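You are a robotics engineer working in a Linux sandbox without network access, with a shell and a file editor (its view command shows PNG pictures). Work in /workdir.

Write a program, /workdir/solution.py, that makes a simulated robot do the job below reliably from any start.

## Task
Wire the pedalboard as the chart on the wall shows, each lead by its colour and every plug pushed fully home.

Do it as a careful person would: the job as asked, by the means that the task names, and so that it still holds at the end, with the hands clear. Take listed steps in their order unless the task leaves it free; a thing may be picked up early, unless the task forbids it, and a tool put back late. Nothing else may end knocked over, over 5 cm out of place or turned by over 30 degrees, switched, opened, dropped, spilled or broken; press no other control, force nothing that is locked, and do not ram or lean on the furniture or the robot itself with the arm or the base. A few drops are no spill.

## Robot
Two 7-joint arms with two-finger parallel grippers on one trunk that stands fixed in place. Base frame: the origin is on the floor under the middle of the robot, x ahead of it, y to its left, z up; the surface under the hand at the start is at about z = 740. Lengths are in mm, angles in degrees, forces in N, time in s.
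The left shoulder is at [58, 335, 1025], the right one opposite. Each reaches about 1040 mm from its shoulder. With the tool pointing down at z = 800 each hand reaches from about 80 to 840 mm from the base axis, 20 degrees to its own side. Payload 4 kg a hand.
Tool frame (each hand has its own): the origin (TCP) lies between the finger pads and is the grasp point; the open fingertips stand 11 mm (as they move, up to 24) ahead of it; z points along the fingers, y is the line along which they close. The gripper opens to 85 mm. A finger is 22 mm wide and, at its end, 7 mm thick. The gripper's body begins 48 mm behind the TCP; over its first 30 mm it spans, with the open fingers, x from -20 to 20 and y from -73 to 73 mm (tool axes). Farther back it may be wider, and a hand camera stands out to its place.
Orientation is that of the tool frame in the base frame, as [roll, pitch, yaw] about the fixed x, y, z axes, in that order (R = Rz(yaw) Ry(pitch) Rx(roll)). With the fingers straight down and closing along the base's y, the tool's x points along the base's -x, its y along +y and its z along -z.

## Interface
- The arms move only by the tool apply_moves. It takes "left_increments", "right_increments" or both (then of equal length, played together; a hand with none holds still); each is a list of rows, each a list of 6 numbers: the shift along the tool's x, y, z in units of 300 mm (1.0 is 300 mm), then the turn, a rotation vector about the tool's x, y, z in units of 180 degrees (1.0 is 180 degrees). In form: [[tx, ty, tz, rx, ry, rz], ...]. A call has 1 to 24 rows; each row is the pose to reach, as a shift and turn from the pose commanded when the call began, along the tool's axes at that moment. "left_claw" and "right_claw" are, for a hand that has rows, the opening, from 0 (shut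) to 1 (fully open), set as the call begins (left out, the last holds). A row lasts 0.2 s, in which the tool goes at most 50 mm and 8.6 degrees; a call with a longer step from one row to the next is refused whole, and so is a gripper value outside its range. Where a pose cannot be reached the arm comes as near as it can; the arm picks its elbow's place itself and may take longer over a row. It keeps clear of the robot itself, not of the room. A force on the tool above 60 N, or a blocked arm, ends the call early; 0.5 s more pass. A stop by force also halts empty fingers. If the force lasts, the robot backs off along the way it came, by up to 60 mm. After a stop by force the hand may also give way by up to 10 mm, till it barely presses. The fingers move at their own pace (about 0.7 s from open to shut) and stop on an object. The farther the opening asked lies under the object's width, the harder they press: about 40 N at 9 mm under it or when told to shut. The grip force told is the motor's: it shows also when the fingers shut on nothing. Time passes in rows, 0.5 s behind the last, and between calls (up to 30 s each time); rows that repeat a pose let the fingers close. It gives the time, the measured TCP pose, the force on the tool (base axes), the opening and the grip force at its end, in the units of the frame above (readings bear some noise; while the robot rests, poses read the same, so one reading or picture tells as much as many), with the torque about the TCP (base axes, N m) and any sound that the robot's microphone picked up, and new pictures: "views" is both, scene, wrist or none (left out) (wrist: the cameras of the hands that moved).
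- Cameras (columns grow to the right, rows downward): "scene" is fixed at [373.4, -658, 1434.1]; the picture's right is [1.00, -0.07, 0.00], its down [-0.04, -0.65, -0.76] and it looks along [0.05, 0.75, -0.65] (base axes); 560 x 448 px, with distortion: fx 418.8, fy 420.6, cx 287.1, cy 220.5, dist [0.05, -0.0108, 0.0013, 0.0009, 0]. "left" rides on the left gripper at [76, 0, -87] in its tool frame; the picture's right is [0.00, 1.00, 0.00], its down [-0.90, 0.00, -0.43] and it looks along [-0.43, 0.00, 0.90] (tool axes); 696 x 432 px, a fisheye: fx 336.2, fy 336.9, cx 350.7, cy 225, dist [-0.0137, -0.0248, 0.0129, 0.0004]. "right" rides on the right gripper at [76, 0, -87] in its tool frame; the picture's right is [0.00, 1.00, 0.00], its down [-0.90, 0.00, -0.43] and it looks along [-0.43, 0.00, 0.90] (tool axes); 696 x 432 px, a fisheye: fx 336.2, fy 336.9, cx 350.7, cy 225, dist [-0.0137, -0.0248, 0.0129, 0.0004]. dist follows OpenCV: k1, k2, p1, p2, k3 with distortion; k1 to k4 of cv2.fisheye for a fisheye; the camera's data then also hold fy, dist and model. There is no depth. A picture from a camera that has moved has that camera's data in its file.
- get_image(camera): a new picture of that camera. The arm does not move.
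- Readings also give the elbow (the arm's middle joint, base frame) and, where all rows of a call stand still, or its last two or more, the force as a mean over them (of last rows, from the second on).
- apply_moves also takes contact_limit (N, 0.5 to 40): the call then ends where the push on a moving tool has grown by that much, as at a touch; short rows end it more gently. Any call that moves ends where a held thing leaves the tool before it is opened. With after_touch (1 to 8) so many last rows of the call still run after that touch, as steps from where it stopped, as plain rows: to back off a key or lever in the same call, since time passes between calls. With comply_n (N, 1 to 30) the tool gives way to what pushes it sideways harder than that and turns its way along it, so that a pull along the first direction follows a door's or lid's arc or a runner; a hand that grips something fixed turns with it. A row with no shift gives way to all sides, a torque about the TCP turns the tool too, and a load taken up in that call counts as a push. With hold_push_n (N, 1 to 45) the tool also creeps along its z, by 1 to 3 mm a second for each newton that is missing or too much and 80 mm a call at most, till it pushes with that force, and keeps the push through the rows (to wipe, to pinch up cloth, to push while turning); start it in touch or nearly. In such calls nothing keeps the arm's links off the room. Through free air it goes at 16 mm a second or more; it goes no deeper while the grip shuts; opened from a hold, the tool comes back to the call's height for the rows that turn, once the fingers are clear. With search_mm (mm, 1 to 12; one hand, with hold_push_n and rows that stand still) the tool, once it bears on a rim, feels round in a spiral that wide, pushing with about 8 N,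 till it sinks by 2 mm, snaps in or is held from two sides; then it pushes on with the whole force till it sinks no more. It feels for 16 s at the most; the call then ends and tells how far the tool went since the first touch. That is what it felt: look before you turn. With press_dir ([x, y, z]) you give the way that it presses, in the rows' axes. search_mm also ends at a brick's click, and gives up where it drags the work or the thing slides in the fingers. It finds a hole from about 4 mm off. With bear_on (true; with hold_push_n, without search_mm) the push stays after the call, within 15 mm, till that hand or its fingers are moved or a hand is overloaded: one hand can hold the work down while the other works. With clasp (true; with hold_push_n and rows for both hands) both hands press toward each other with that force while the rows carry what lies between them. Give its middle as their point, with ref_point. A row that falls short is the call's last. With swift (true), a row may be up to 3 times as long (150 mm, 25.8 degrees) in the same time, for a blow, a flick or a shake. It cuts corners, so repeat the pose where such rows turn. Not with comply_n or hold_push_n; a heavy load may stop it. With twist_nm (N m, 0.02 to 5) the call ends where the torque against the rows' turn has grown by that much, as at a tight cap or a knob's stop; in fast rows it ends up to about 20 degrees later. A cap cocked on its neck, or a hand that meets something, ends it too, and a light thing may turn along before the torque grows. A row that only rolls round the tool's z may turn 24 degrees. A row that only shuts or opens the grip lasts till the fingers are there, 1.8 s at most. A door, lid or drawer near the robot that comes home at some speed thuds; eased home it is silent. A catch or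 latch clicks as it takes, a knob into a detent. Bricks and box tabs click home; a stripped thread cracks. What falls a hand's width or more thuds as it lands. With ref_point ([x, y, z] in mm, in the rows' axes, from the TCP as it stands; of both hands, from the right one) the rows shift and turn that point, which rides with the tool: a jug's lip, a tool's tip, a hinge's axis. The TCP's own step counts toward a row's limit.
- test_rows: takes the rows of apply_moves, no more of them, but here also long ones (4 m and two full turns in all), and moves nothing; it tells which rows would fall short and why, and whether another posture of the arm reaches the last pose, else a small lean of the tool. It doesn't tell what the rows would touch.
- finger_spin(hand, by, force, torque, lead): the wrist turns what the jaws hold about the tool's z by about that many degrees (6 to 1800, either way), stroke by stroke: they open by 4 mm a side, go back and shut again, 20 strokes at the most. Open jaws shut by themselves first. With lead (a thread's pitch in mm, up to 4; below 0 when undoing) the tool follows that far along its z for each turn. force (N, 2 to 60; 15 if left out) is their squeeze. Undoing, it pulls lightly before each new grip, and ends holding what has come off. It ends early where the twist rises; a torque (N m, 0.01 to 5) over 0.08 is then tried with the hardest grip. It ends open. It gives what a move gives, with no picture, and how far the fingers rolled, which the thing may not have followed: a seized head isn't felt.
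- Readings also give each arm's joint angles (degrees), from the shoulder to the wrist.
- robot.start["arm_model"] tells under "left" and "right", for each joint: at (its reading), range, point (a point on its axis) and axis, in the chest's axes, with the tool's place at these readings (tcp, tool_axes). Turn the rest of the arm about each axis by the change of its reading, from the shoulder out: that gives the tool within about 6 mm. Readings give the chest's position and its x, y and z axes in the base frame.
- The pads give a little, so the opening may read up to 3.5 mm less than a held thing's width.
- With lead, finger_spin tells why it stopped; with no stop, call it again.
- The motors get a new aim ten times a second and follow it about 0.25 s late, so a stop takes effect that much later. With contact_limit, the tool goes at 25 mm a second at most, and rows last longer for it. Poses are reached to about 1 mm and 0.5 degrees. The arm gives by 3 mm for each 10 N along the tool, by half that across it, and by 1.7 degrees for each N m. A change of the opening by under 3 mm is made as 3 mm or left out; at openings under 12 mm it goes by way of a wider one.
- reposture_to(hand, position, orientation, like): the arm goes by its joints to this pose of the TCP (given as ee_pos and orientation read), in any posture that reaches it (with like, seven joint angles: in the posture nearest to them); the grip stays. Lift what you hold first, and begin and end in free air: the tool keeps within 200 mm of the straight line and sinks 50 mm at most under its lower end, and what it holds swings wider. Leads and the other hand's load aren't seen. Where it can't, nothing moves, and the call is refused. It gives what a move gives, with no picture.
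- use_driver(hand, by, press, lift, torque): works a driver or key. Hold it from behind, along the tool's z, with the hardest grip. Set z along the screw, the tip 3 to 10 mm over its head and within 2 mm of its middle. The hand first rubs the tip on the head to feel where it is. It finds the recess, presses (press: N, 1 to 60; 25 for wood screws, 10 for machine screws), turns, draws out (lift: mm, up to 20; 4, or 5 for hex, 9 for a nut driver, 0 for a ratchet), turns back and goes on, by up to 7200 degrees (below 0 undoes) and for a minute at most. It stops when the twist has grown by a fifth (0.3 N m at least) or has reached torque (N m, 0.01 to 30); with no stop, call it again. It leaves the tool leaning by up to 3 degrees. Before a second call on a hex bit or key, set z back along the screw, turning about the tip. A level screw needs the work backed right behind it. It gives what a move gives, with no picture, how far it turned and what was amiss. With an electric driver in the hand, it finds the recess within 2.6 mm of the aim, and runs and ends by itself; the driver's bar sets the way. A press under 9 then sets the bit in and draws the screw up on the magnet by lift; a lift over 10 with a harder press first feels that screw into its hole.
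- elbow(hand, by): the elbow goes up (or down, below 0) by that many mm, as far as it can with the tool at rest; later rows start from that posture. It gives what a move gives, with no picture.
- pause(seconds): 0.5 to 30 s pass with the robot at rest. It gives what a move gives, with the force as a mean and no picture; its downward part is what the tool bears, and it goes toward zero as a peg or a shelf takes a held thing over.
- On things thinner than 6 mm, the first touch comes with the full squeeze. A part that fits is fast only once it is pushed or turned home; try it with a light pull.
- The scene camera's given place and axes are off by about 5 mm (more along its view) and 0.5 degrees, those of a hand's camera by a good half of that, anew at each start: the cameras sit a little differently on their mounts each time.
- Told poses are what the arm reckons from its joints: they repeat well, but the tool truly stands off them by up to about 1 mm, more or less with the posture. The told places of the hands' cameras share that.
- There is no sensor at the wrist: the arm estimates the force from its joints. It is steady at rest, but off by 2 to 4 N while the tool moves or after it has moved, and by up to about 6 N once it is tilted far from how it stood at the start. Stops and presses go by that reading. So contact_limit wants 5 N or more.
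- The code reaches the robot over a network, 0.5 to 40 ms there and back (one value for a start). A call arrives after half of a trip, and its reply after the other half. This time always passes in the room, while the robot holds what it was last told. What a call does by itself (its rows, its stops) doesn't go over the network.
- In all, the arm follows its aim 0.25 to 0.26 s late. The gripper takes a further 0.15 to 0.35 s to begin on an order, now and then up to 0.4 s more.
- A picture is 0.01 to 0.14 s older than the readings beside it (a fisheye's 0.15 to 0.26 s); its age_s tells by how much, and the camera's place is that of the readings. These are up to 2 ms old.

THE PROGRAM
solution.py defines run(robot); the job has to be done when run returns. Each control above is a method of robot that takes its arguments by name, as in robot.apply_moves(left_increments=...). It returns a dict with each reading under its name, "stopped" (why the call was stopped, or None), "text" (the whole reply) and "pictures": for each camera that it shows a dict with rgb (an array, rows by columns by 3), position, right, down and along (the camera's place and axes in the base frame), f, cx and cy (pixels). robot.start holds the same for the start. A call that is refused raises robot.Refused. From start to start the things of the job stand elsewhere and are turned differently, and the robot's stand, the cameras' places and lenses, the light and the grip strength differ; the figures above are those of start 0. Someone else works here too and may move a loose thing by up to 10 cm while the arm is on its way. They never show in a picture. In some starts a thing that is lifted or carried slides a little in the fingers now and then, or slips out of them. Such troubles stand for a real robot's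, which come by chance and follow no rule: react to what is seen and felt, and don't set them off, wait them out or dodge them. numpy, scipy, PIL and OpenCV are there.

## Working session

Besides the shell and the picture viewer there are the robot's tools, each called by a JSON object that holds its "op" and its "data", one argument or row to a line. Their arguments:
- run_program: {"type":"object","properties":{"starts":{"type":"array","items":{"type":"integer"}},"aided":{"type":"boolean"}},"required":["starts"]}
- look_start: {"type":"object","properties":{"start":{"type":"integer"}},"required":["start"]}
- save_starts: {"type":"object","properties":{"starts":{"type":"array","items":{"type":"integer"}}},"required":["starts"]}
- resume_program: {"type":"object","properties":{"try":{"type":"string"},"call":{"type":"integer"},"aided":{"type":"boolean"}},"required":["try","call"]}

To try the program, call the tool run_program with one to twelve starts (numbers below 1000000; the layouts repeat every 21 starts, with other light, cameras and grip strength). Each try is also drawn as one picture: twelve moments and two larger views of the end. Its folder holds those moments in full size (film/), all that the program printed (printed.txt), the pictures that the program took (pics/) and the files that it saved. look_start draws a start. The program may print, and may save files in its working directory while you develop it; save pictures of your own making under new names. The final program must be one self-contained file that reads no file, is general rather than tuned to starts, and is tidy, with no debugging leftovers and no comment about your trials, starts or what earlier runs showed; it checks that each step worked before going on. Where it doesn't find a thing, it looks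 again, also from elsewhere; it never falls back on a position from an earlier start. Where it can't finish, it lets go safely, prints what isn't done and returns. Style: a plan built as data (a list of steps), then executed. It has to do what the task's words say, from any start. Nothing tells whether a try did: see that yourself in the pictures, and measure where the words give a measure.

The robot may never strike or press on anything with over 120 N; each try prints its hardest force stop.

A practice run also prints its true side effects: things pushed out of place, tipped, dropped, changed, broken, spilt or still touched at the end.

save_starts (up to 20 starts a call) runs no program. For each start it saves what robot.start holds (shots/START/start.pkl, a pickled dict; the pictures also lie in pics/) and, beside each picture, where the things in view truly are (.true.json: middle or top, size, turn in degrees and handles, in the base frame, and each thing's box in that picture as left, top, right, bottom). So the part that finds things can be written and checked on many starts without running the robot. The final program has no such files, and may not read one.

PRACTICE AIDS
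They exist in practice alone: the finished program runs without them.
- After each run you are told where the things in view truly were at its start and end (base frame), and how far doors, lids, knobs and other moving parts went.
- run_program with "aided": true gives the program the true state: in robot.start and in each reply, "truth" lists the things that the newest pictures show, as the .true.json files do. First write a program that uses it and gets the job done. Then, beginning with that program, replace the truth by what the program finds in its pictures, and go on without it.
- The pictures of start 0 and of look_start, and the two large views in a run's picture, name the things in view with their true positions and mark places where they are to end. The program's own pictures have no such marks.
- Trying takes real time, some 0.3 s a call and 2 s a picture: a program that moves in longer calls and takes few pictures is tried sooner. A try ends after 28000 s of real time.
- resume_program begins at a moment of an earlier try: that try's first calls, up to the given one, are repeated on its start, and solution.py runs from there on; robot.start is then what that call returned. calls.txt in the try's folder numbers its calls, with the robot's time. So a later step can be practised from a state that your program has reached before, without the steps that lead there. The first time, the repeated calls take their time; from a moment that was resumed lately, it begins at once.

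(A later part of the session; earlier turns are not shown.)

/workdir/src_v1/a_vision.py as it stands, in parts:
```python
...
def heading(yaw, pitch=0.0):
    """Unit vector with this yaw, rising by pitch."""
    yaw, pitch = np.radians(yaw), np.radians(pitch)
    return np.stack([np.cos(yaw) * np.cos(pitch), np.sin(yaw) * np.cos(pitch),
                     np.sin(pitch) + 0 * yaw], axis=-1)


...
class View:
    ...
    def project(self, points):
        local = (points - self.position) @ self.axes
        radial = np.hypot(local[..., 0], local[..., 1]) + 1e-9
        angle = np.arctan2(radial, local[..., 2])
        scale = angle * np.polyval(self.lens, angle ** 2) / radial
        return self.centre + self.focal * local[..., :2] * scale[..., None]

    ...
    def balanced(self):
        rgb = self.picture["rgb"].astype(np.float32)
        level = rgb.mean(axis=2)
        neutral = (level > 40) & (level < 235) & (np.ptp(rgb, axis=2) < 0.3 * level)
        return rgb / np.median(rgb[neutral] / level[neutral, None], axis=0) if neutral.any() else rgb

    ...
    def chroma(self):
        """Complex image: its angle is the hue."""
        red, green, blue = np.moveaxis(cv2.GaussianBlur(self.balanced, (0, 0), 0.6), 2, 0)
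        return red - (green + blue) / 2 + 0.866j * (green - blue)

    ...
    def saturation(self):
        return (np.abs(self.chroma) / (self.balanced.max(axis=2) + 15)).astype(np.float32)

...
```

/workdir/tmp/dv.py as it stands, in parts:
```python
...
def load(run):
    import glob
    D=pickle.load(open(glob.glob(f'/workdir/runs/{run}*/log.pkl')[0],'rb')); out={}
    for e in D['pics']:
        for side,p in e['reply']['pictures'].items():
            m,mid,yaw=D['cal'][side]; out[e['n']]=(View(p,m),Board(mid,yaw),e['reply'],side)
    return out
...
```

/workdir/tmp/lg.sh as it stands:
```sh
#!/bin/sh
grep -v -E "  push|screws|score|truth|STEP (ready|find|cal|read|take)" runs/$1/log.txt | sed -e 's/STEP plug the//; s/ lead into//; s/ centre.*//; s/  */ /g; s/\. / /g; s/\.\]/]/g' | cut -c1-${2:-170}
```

View /workdir/tmp/a.png

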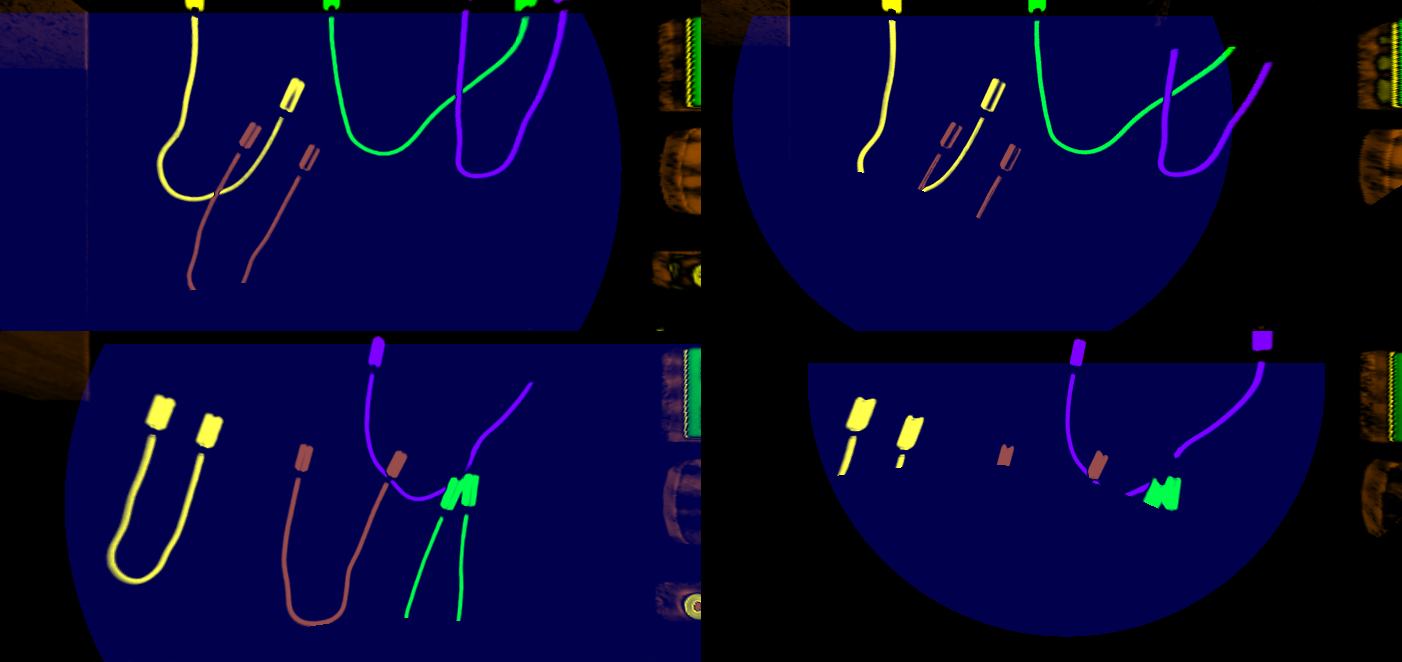

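```bash
cd /workdir && cat > tmp/t10.py <<'EOF'
exec(open('/workdir/tmp/dv.py').read().split("if __name__")[0])
P=load('015_start7'); v,b,r,s=P[149]
for mid,yaw in (((493.4,124.7,747),-25),((454.2,166.4,746),-31)):
    pts=np.array(mid)+np.outer(np.arange(-8,9,1.5),heading(yaw+90)); uv=v.project(pts).round().astype(int)
    for u,w in uv: print(v.picture['rgb'][w,u],v.balanced[w,u].round(),round(float(np.angle(v.chroma[w,u],deg=True))),round(float(v.saturation[w,u]),2))
    print()
import glob
for f in sorted(glob.glob('/workdir/runs/01[35]_*/log.pkl')):
    D=pickle.load(open(f,'rb')); e=D['pics'][-1]; p=list(e['reply']['pictures'].values())[0]['rgb']; print(f.split('/')[3],np.median(p),(p>=254).mean((0,1)).round(3),end=' | ')
EOF
python tmp/t10.py; echo; for d in runs/015_*; do echo -n "$d: "; grep " gap [A-Z]" $d/log.txt | awk '{printf "%s ", $NF}'; echo; done
```

```text
[195 185 173] [184. 184. 185.] -23 0.01
[240 214 118] [227. 212. 126.] 53 0.38
[255 249  89] [241. 247.  95.] 62 0.56
[254 254 115] [240. 252. 123.] 65 0.46
[255 255 149] [241. 253. 160.] 67 0.33
[255 255 177] [241. 253. 189.] 70 0.22
[253 254 134] [239. 252. 143.] 66 0.39
[255 253 100] [241. 251. 107.] 64 0.52
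[255 239  61] [241. 237.  65.] 59 0.68
[255 218  39] [241. 216.  42.] 53 0.73
[197 161  66] [186. 160.  71.] 47 0.52
[154 141 122] [145. 140. 131.] 39 0.11

[197 185 175] [186. 184. 187.] -75 0.01
[205 179 160] [194. 178. 171.] 18 0.12
[231 143  76] [218. 142.  81.] 26 0.49
[255 171  81] [241. 170.  87.] 32 0.52
[253 182 106] [239. 181. 113.] 32 0.43
[255 212 154] [241. 210. 165.] 37 0.26
[255 206 147] [241. 204. 157.] 35 0.29
[254 171  87] [240. 170.  93.] 31 0.5
[255 142  47] [241. 141.  50.] 28 0.64
[237 121  45] [224. 120.  48.] 24 0.62
[178 155 140] [168. 154. 150.] 15 0.12
[180 169 156] [170. 168. 167.] 8 0.02

013_start1 110.0 [0. 0. 0.] | 013_start10 98.0 [0. 0. 0.] | 013_start11 118.0 [0. 0. 0.] | 013_start12 132.0 [0. 0. 0.] | 013_start13 121.0 [0.01 0.01 0.  ] | 013_start2 121.0 [0. 0. 0.] | 013_start3 112.0 [0. 0. 0.] | 013_start4 97.0 [0. 0. 0.] | 013_start6 112.0 [0.01 0.   0.  ] | 013_start7 139.0 [0.03 0.02 0.01] | 013_start8 77.0 [0. 0. 0.] | 013_start9 113.0 [0.01 0.   0.  ] | 015_start1 95.0 [0. 0. 0.] | 015_start11 109.0 [0. 0. 0.] | 015_start12 108.0 [0. 0. 0.] | 015_start13 105.0 [0. 0. 0.] | 015_start14 111.0 [0.02 0.   0.  ] | 015_start15 100.0 [0. 0. 0.] | 015_start16 90.0 [0. 0. 0.] | 015_start17 101.0 [0. 0. 0.] | 015_start18 112.0 [0. 0. 0.] | 015_start19 103.0 [0. 0. 0.] | 015_start2 128.0 [0.03 0.01 0.  ] | 015_start7 160.0 [0.01 0.   0.  ] | 
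runs/015_start1: -0.48 -0.29 -0.81 -0.75 -0.57 -0.41 -0.82 -0.74 -0.81 -0.88 -0.68 -0.66 -0.77 -0.64 -0.48 -0.49 
runs/015_start11: -0.12 -0.72 -0.22 0.48 -0.72 -0.22 -0.79 -0.49 -0.6 -0.59 -0.57 -0.37 -0.27 -0.4 -0.25 -0.37 
runs/015_start12: -0.91 -0.72 -0.58 -0.41 -0.53 -1.02 -0.56 -0.88 -0.46 -0.9 -1.01 -0.46 -0.7 -0.64 -0.15 -0.53 
runs/015_start13: -0.68 -0.66 -0.47 -0.63 -0.92 -0.53 -1.07 -0.64 -0.63 -0.69 -0.64 -0.32 -1.32 -1.11 -1.0 -0.9 
runs/015_start14: -0.65 -0.44 -0.51 -0.38 -0.05 -0.71 -0.39 -0.51 -0.31 -0.37 -0.37 -0.24 -0.81 -0.7 -0.63 -0.79 
runs/015_start15: -0.41 
runs/015_start16: -0.32 -0.16 -0.41 3.48 3.4 0.31 0.01 -0.39 -0.43 -0.78 -0.66 -0.63 -0.61 -0.47 -0.56 -0.44 -0.08 1.73 
runs/015_start17: -0.62 -0.56 -0.55 -0.48 -0.66 -0.48 -0.92 -0.61 -0.51 -0.54 -0.54 -0.35 -1.07 -1.04 -0.98 -0.9 
runs/015_start18: -0.07 -0.3 -0.31 -0.48 -0.47 -0.54 -0.86 -0.79 -0.65 -0.81 -0.77 -0.24 -0.98 -0.85 -0.71 -0.73 
runs/015_start19: -0.52 -0.4 -0.42 -0.92 -0.55 -0.04 -0.58 -0.57 -0.2 -0.54 -0.25 -0.37 -0.29 -0.54 -0.48 -0.63 
runs/015_start2: -0.17 -0.62 -0.87 -0.97 -0.76 -0.5 -0.74 -0.49 -0.59 -0.67 -0.56 -0.47 -0.45 -0.45 -0.66 -0.31 
runs/015_start7: -0.13 -0.22 -0.06 -0.1 -0.67 
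```

```bash
cd /workdir && python tmp/dv.py 015_start16 109 152 163 254 && echo done
```

```text
done
```

View /workdir/tmp/a.png

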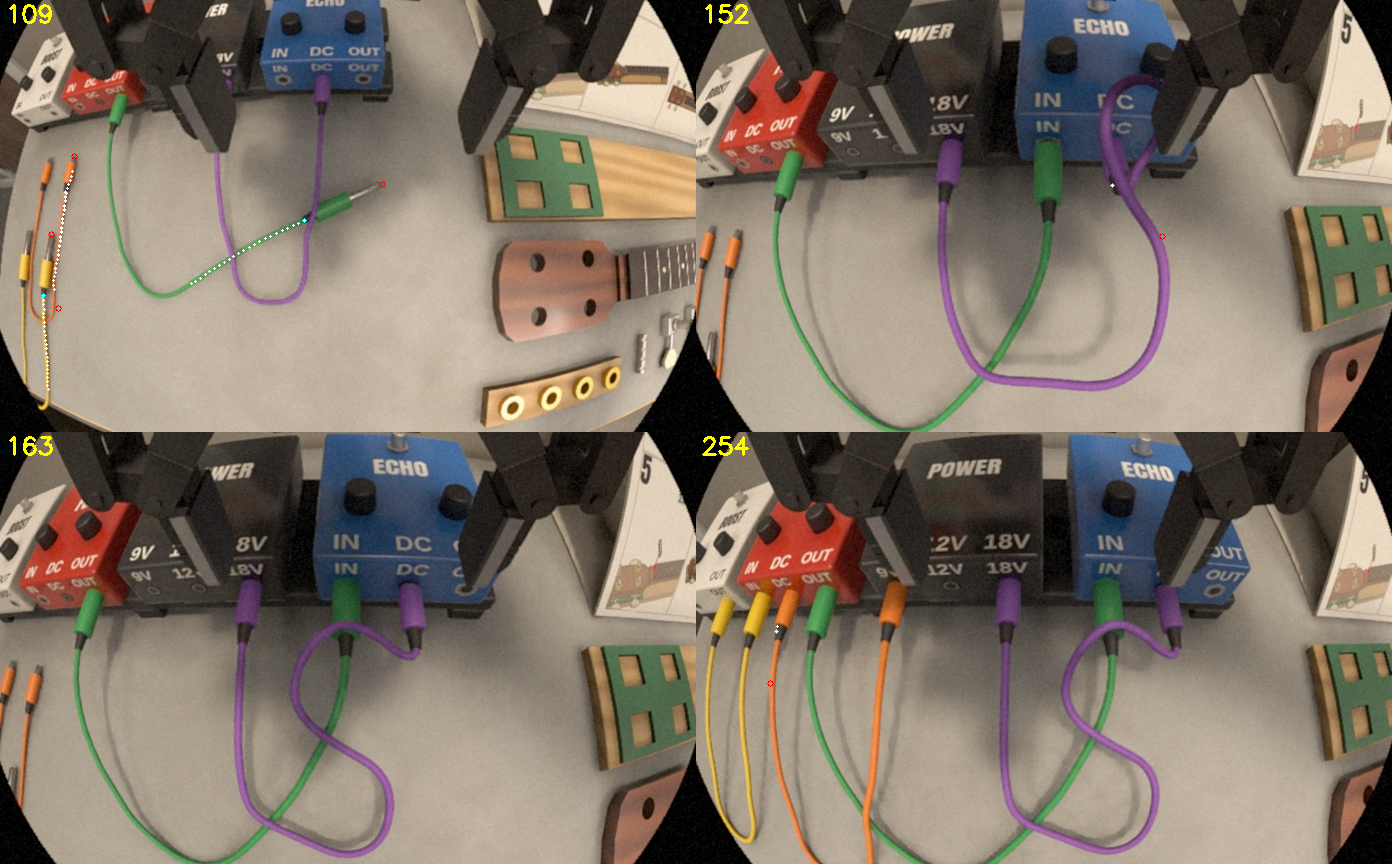

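```bash
cd /workdir && tmp/lg.sh 015_start2 150 | grep -v -E "gap|lineup" | cut -c1-140; echo ------; tmp/lg.sh 015_start19 140 | grep -v -E "gap|lineup"
```

```text
[24 70s] purple ECHO DC
[27 79s] grasp cable cost 0.0 0 landing [-23.5 0.3] 16.0 plug [ 508.4 -251.5] 34.41 right False
[30 86s] took 6.0
[37 98s] grasp body cost 0.0 0 landing [0 0] 22.0 plug [ 452.6 -239.6] 28.66 right False
[40 105s] took 0.3 12.1
[57 136s] purple POWER 18V
[59 141s] grasp cable cost 32.0 0 landing [-100 21.9] 14.0 plug [ 475.4 -199.8] -51.15 right False
[62 148s] took 3.2
[65 152s] !! stopped in row 2 (right hand): the force on the tool changed by as much as was asked; the commanded pose now lies on the row's 
[69 161s] grasp cable cost 2.0 0 landing [-28.5 1 ] 15.0 plug [ 495.5 -138.3] -13.96 right False
[72 168s] took 5.6
[79 179s] grasp body cost 0.0 0 landing [0 0] 22.0 plug [461.1 -93.1] 34.91 right False
[82 186s] took 0.3 11.6
[96 210s] orange FUZZ DC
[99 220s] grasp cable cost 18.0 0 landing [-68.5 1.3] 13.0 plug [364.8 6.6] 2.79 left False
[102 227s] took 2.7
[111 247s] grasp body cost 132.66 0 landing [0 3] 28.0 plug [367.3 7.3] 2.23 left False
[116 257s] took -0.04 2.7
[116 257s] SETBACK the fingers have not got the plug alone
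[118 261s] orange FUZZ DC
[122 276s] grasp cable cost 24.0 0 landing [-83.4 1.3] 14.0 plug [369.1 5.6] 0.8 left False
[125 283s] took 2.4
[135 306s] grasp body cost 131.57 0 landing [-8 -1] 24.0 plug [367 -44.8] 2.31 left False
[140 316s] took 0.36 6.5
[140 316s] SETBACK the fingers have not got the plug alone
[142 319s] orange FUZZ DC
[146 334s] grasp cable cost 28.0 0 landing [-92.8 -7.8] 15.0 plug [364.3 6.5] -4.29 left False
[149 341s] took 2.4
[157 354s] grasp body cost 140.57 0 landing [-8 4] 30.0 plug [363.8 7.2] 4.26 left False
[162 364s] took 0.26 11.6
[176 389s] orange POWER 9V
[179 400s] grasp body cost 117.43 0 landing [ 0 -2] 24.0 plug [446.9 -19.3] -44.6 right False
[184 409s] took -0.0 11.6
[188 419s] SETBACK the right hand did not get through: None
[193 428s] orange POWER 9V
[196 435s] grasp body cost 80.73 0 landing [-12 0.5] 23.0 plug [447.1 -16.7] -12.4 right False
[201 445s] took 0.4 11.6
[215 470s] green ECHO IN
[217 475s] grasp cable cost 410.36 0 landing [-28 -0.8] 15.0 plug [450.5 -24.3] -39.06 right False
[219 481s] !! stopped in row 14 (right hand): the force on the tool changed by as much as was asked; the commanded pose now lies on the row'
[220 482s] took 7.1
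[223 486s] !! stopped in row 3 (right hand): the force on the tool changed by as much as was asked; the commanded pose now lies on the row's
[227 495s] grasp body cost 4.95 0 landing [ 4 -1] 22.0 plug [405.3 -3.6] -55.22 right False
[232 505s] took 0.1 13.6
[251 537s] green FUZZ OUT
[254 547s] grasp cable cost 12.0 0 landing [-58 0.5] 14.0 plug [490.8 3.1] 25.72 left False
[257 554s] took 2.7
[264 565s] grasp body cost 23.03 0 landing [-16 -0] 24.0 plug [439.4 -9.7] 34.65 left False
[269 575s] took 0.26 13.6
[287 606s] yellow FUZZ IN
[289 610s] grasp body cost 0.0 0 landing [0 0] 24.0 plug [457.1 143.3] 9.79 left False
[292 617s] took -0.24 13.9
[310 647s] yellow BOOST OUT
[312 652s] grasp body cost 0.0 0 landing [0 0] 24.0 plug [447.8 200.3] 38.32 left False
[315 659s] took 0.16 13.9
[338 702s] END real 944.7 {'left': (array([ 1.2, -0.1, -0 , 0 , -0 , -0.1]), array([539.3, 15.8, 783.6]), np.float64(-0.02245842762717922)),
------
[24 70s] purple POWER 18V
[27 78s] grasp body cost 0.0 0 landing [0 0] 22.0 plug [ 465.8 -125.5] -4.5 right False
[30 85s] took 0.47 12.0
[44 110s] purple ECHO DC
[46 115s] grasp body cost 0.0 0 landing [0 0] 22.0 plug [ 468.1 -181.2] -33.95 right False
[49 122s] took 0.47 11.5
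[63 147s] orange FUZZ DC
[66 157s] grasp body cost 0.0 0 landing [0 0] 22.0 plug [476.9 10 ] -3.74 left False
[69 164s] took 0.51 12.0
[83 189s] orange POWER 9V
[85 193s] grasp cable cost 0.0 0 landing [-23.5 0.8] 15.0 plug [478.7 -48.4] -6.79 left False
[88 200s] took 6.7
[96 218s] grasp body cost 1.72 0 landing [4 0] 22.0 plug [435.5 -54.6] -26.92 right False
[101 227s] took 0.27 12.0
[115 251s] green ECHO IN
[117 256s] grasp body cost 0.0 0 landing [0 0] 24.0 plug [370.3 -63.4] 3.38 right False
[120 262s] took 0.27 13.7
[138 292s] green FUZZ OUT
[141 302s] grasp body cost 5.17 0 landing [ 8 -0] 24.0 plug [387.9 25.7] 19.89 left False
[143 307s] !! stopped in row 13 (left hand): the force on the tool changed by as much as was asked; the commanded pose now lies on the row's
[143 307s] SETBACK the fingers met something on the way down
[145 310s] green FUZZ OUT
[147 316s] grasp body cost 53.9 0 landing [-40 -1.5] 15.0 plug [383.4 27.4] 67.09 left False
[152 332s] took 1.01 6.3
[152 332s] SETBACK the fingers have not got the plug alone
[154 335s] green FUZZ OUT
[156 342s] grasp body cost 51.75 0 landing [-40 -1] 14.0 plug [388.5 54.2] 76.15 left False
[161 353s] took 0.71 6.1
[161 353s] SETBACK the fingers have not got the plug alone
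[163 356s] green FUZZ OUT
[165 363s] grasp body cost 3.27 0 landing [-4 -0.5] 23.0 plug [394.3 68.3] 76.3 left False
[170 373s] took 0.61 14.1
[188 404s] yellow BOOST OUT
[190 409s] grasp body cost 0.0 0 landing [0 0] 24.0 plug [475.5 141.5] 6.08 left False
[193 416s] took 0.51 13.7
[211 445s] yellow FUZZ IN
[213 449s] grasp cable cost 0.0 0 landing [-28 0.8] 15.0 plug [491.3 92.3] -6.56 left False
[216 456s] took 7.1
[223 467s] grasp body cost 25.85 0 landing [-20 -0] 22.0 plug [445.4 82.5] -37.61 left False
[228 477s] took 0.41 14.1
[250 520s] END real 736.64 {'left': (array([ 1.5, -1.4, 4.8, 0.2, 0.1, -0.1]), array([540.5, 15.5, 783.9]), np.float64(0.10514601603574505))
```

```bash
cd /workdir && cat tmp/gp.py; python tmp/gp.py 015_start2 99:o 111:o 122:o 135:o 146:o 157:o 179:o 217:g 015_start19 141:g 147:g 156:g 165:g 85:o 213:y; sed -n '/orange lead into FUZZ DC/,/^.176/p' runs/015_start2/log.txt | grep -v push | cut -c1-400 | head -20; grep -n -B3 "did not get" runs/015_start2/log.txt | cut -c1-500
```

```text
# show planned grasps on logged pictures:  RUN n:colour ...
exec(open('/workdir/tmp/dv.py').read().split("if __name__")[0])
ims=[]
for arg in sys.argv[1:]:
    if ':' not in arg: P=load(arg); continue
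    n,c=arg.split(':'); n=max(k for k in P if k<=int(n)); c=next(k for k in KINDS if k.startswith(c))
    v,b,rep,side=P[n]; t=TableMap(v,b,KINDS); tcp=np.array(rep[side+'_ee_pos'])
    p=min(t.plugs[c],key=lambda p:np.linalg.norm((p.middle-(tcp+v.position*.5)/1.5)[:2]))
    fixed=[k for k in KINDS if any(find_in_jack(v,b,k,j) for j in JACKS if j.takes is KINDS[k])]
    t0=time.time(); S=Surroundings(t,p,fixed); G=list(S.grasps(p.yaw)); t0=time.time()-t0
    pts=patch(p.grip,p.yaw,np.arange(-110,70,.4),np.arange(-50,50,.4)).reshape(250,450,3).transpose(1,0,2)[::-1,::-1]
    rgb=np.stack([v.sample(v.balanced[...,k],pts) for k in range(3)],-1)
    cl=t.sample(S.clutter,pts); edge=cv2.morphologyEx((cl>.5).astype(np.uint8),cv2.MORPH_GRADIENT,np.ones((2,2)))>0
    im=np.ascontiguousarray(rgb.clip(0,255).astype(np.uint8)); im[edge]=(255,0,255)
    for cab,col in ((False,(255,0,0)),(True,(0,0,255))):
        L=[g for g in G if g.on_cable==cab]
        if not L: continue
        g=min(L,key=lambda g:g.cost)
        for sd in 1,-1:
            q=patch(g.landing,g.yaw,[-11,11],[sd*g.opening/2,sd*(g.opening/2+7)])[[0,1,3,2]]-p.grip
            uv=np.stack([(50-q@heading(p.yaw+90))/.4,(70-q@heading(p.yaw))/.4],-1).astype(np.int32)
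            cv2.polylines(im,[uv],True,col,1)
        cv2.putText(im,f'{g.cost:.0f}',(5,45+25*cab),0,.7,col,2)
    cv2.putText(im,f'{n} {"cov" if S.is_covered() else ""}',(5,20),0,.7,(255,255,0),2); ims.append(im)
print(t0); sheet(ims,min(len(ims),7))
0.04278421401977539
[96 210s] STEP plug the orange lead into FUZZ DC
[99 220s] grasp cable cost 18.0 0 landing [-68.5   1.3] 13.0 plug [364.8   6.6] 2.79 left False
[102 227s] took 2.7
[111 247s] grasp body cost 132.66 0 landing [0. 3.] 28.0 plug [367.3   7.3] 2.23 left False
[116 257s] took -0.04 2.7
[116 257s] SETBACK the fingers have not got the plug alone
[118 261s] STEP plug the orange lead into FUZZ DC
[122 276s] grasp cable cost 24.0 0 landing [-83.4   1.3] 14.0 plug [369.1   5.6] 0.8 left False
[125 283s] took 2.4
[135 306s] grasp body cost 131.57 0 landing [-8. -1.] 24.0 plug [367.  -44.8] 2.31 left False
[140 316s] took 0.36 6.5
[140 316s] SETBACK the fingers have not got the plug alone
[142 319s] STEP plug the orange lead into FUZZ DC
[146 334s] grasp cable cost 28.0 0 landing [-92.8  -7.8] 15.0 plug [364.3   6.5] -4.29 left False
[149 341s] took 2.4
[157 354s] grasp body cost 140.57 0 landing [-8.  4.] 30.0 plug [363.8   7.2] 4.26 left False
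[162 364s] took 0.26 11.6
[164 368s]    truth orange [  4.3   0.3 -15.9] 1.0 94
[165 372s] screws 0.86 -1.75 0.0
[165 372s] score 26.3
75-[187 417s] screws 0.81 1.0 0.0
76-[187 417s] score 25.69
77-[187 417s] lineup [ 3.5 17.7  0. ] -> [  6.2  14.4 -14.5] aside -5.33 centre [  6.1   0.1 -14.5] hole [ 0.  -0.1  0.5]
78:[188 419s] SETBACK the right hand did not get through: None
```

View /workdir/tmp/a.png

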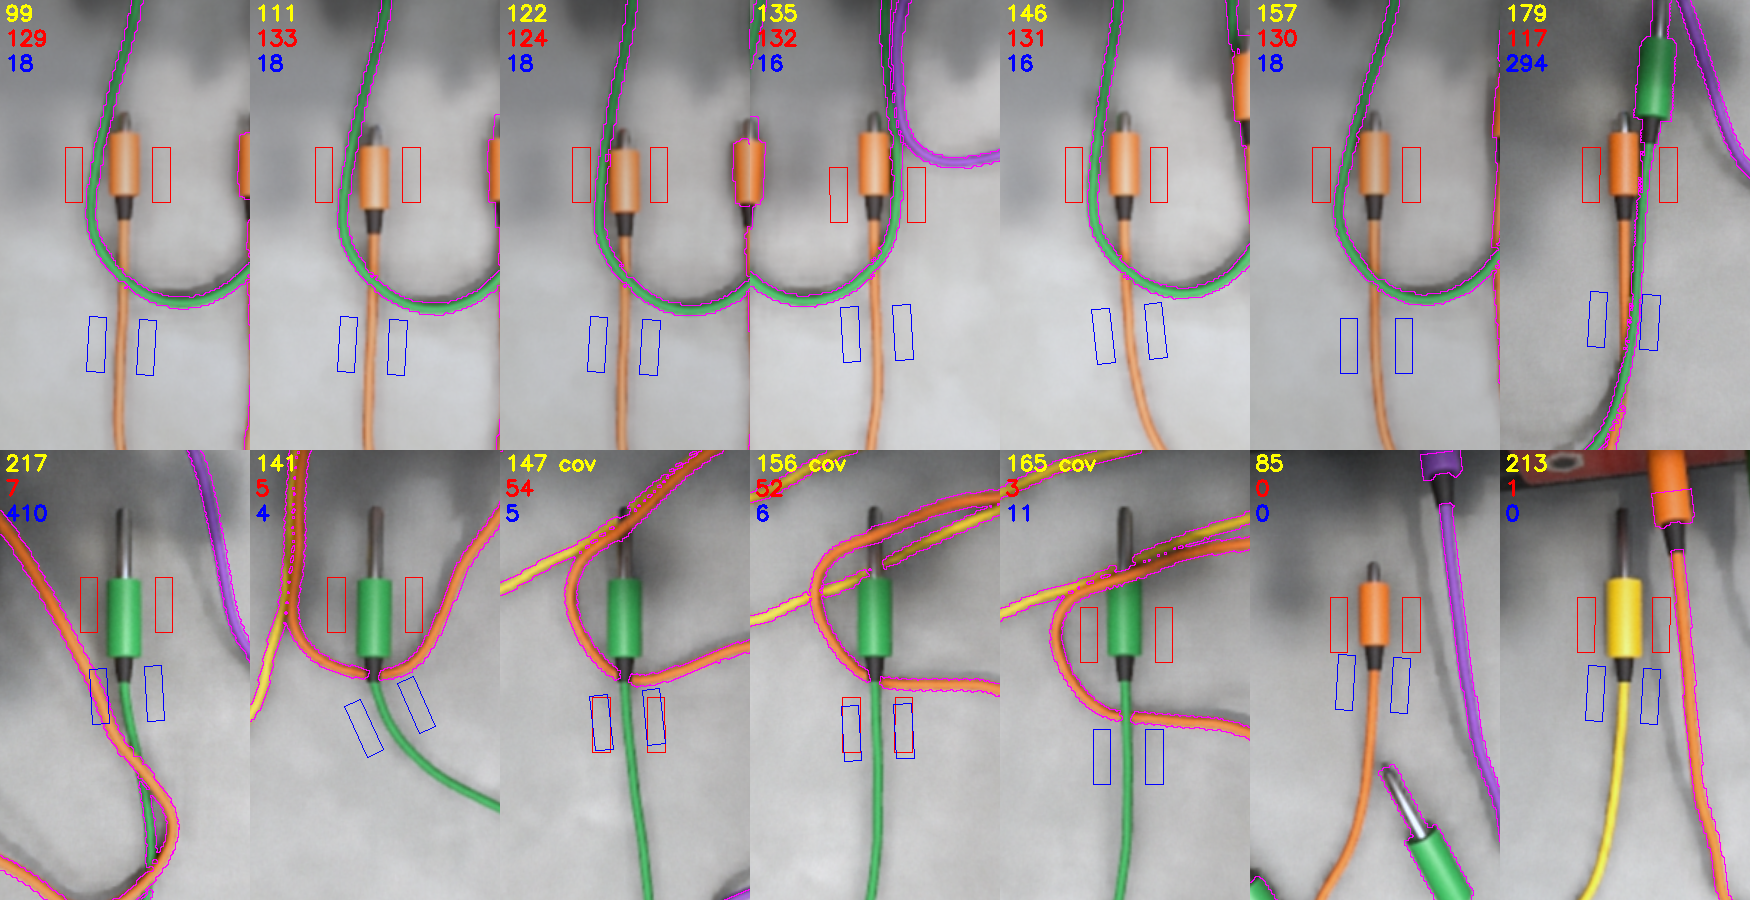

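```bash
cd /workdir && sed -n '108,119p' runs/015_start2/calls.txt | cut -c1-330; cat > solution.py <<'EOF'
import numpy as np
def run(robot):
    s=robot.start
    print(s["left_ee_pos"],s["left_orientation"],s["left_grip_width"])
    z=[[0]*6]*3
    r=robot.apply_moves(left_increments=z,views="both")
    for c in (0.2,0.12,0):
        r=robot.apply_moves(left_increments=z*2,left_claw=c,views="wrist")
        print(r["left_ee_pos"],r["left_grip_width"],[(t["name"],t["centre"]) for t in (r["truth"]["things"] if isinstance(r["truth"],dict) else r["truth"]) if "plug" in t["name"]])
EOF
```

```text
108 235.9 s apply_moves
109 239.2 s apply_moves
110 242.8 s apply_moves
111 247.1 s apply_moves
112 249.1 s apply_moves
113 252.4 s apply_moves
114 253.8 s apply_moves
115 254.5 s apply_moves
116 257.2 s apply_moves
117 259.8 s apply_moves
118 261.1 s apply_moves
119 264.7 s apply_moves
```

{"op": "resume_program", "data": {
  "try": "015_start2",
  "call": 115,
  "aided": true
}}

```text
start 2: the program ran to its end; ended at 263 s after 4 calls; force stops 0; side effects: pb orange lead a is still touched; pb green lead is still touched; picture: runs/016_start2/film.png
truly, at the start (base frame, mm): yellow patch lead middle [351.0, 137.0, 743.0]; yellow patch plug middle [451.0, 193.0, 747.0], turned -74.0 degrees; yellow patch plug middle [465.0, 143.0, 747.0], turned -74.0 degrees; green patch lead middle [371.0, -19.0, 745.0]; green patch plug middle [482.0, 0.0, 747.0], turned -94.0 degrees; green patch plug middle [478.0, -52.0, 747.0], turned -94.0 degrees; orange power lead middle [265.0, -25.0, 743.0]; orange power plug middle [365.0, 6.0, 746.0], turned -87.0 degrees; orange power plug middle [367.0, -46.0, 746.0], turned -87.0 degrees; purple power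 lead middle [405.0, -264.0, 743.0]; purple power plug middle [483.0, -206.0, 746.0], turned -56.0 degrees; purple power plug middle [512.0, -249.0, 746.0], turned -56.0 degrees; knurled bushing nut middle [271.0, -315.0, 755.0], turned -90.0 degrees; knurled bushing nut middle [271.0, -355.0, 755.0], turned -90.0 degrees; bushing holder middle [271.0, -375.0, 747.0], turned -90.0 degrees; knurled bushing nut middle [271.0, -395.0, 755.0], turned -90.0 degrees
truly, at the end (base frame, mm): yellow patch lead middle [351.0, 137.0, 743.0]; yellow patch plug middle [451.0, 193.0, 747.0], turned -74.0 degrees; yellow patch plug middle [465.0, 143.0, 747.0], turned -74.0 degrees; green patch lead middle [374.0, -26.0, 749.0]; green patch plug middle [485.0, -2.0, 747.0], turned -92.0 degrees; green patch plug middle [482.0, -54.0, 747.0], turned -97.0 degrees; orange power lead middle [264.0, -24.0, 743.0]; orange power plug middle [363.0, 7.0, 746.0], turned -88.0 degrees; orange power plug middle [367.0, -46.0, 746.0], turned -88.0 degrees; purple power lead middle [433.0, -98.0, 763.0]; purple power plug middle [528.0, -75.0, 783.0], turned -90.0 degrees; purple power plug middle [528.0, -159.0, 783.0], turned -90.0 degrees; knurled bushing nut middle [271.0, -435.0, 755.0], turned -90.0 degrees; knurled bushing nut middle [271.0, -395.0, 755.0], turned -90.0 degrees; ukulele neck middle [369.0, -535.0, 752.0], turned -90.0 degrees; knurled bushing nut middle [271.0, -355.0, 755.0], turned -90.0 degrees
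truly, parts that move: door lever turns from 0 (shut) to 40 (open) degrees: -0 at the start, -0 to -0 on the way, -0 at the end
[363.7, 6.9, 765.3] [-179.8, 0.1, -177.8] 28.4
[363.9, 6.9, 765.4] 17.2 [('yellow patch plug', [451.0, 193.0, 747.0]), ('yellow patch plug', [465.0, 143.0, 747.0]), ('green patch plug', [483.0, 0.0, 747.0]), ('green patch plug', [482.0, -52.0, 747.0]), ('orange power plug', [362.0, 4.0, 746.0]), ('orange power plug', [367.0, -46.0, 746.0]), ('purple power plug', [528.0, -75.0, 783.0]), ('purple power plug', [528.0, -159.0, 783.0])]
[363.9, 6.9, 765.4] 13.3 [('yellow patch plug', [451.0, 193.0, 747.0]), ('yellow patch plug', [465.0, 143.0, 747.0]), ('green patch plug', [483.0, 0.0, 747.0]), ('green patch plug', [482.0, -53.0, 747.0]), ('orange power plug', [362.0, 6.0, 746.0]), ('orange power plug', [367.0, -46.0, 746.0]), ('purple power plug', [528.0, -75.0, 783.0]), ('purple power plug', [528.0, -159.0, 783.0])]
[364.9, 5.8, 774.6] 3.2 [('yellow patch plug', [451.0, 193.0, 747.0]), ('yellow patch plug', [465.0, 143.0, 747.0]), ('green patch plug', [485.0, -2.0, 747.0]), ('green patch plug', [482.0, -54.0, 747.0]), ('orange power plug', [362.0, 7.0, 746.0]), ('orange power plug', [367.0, -46.0, 746.0]), ('purple power plug', [528.0, -75.0, 783.0]), ('purple power plug', [528.0, -159.0, 783.0])]
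```

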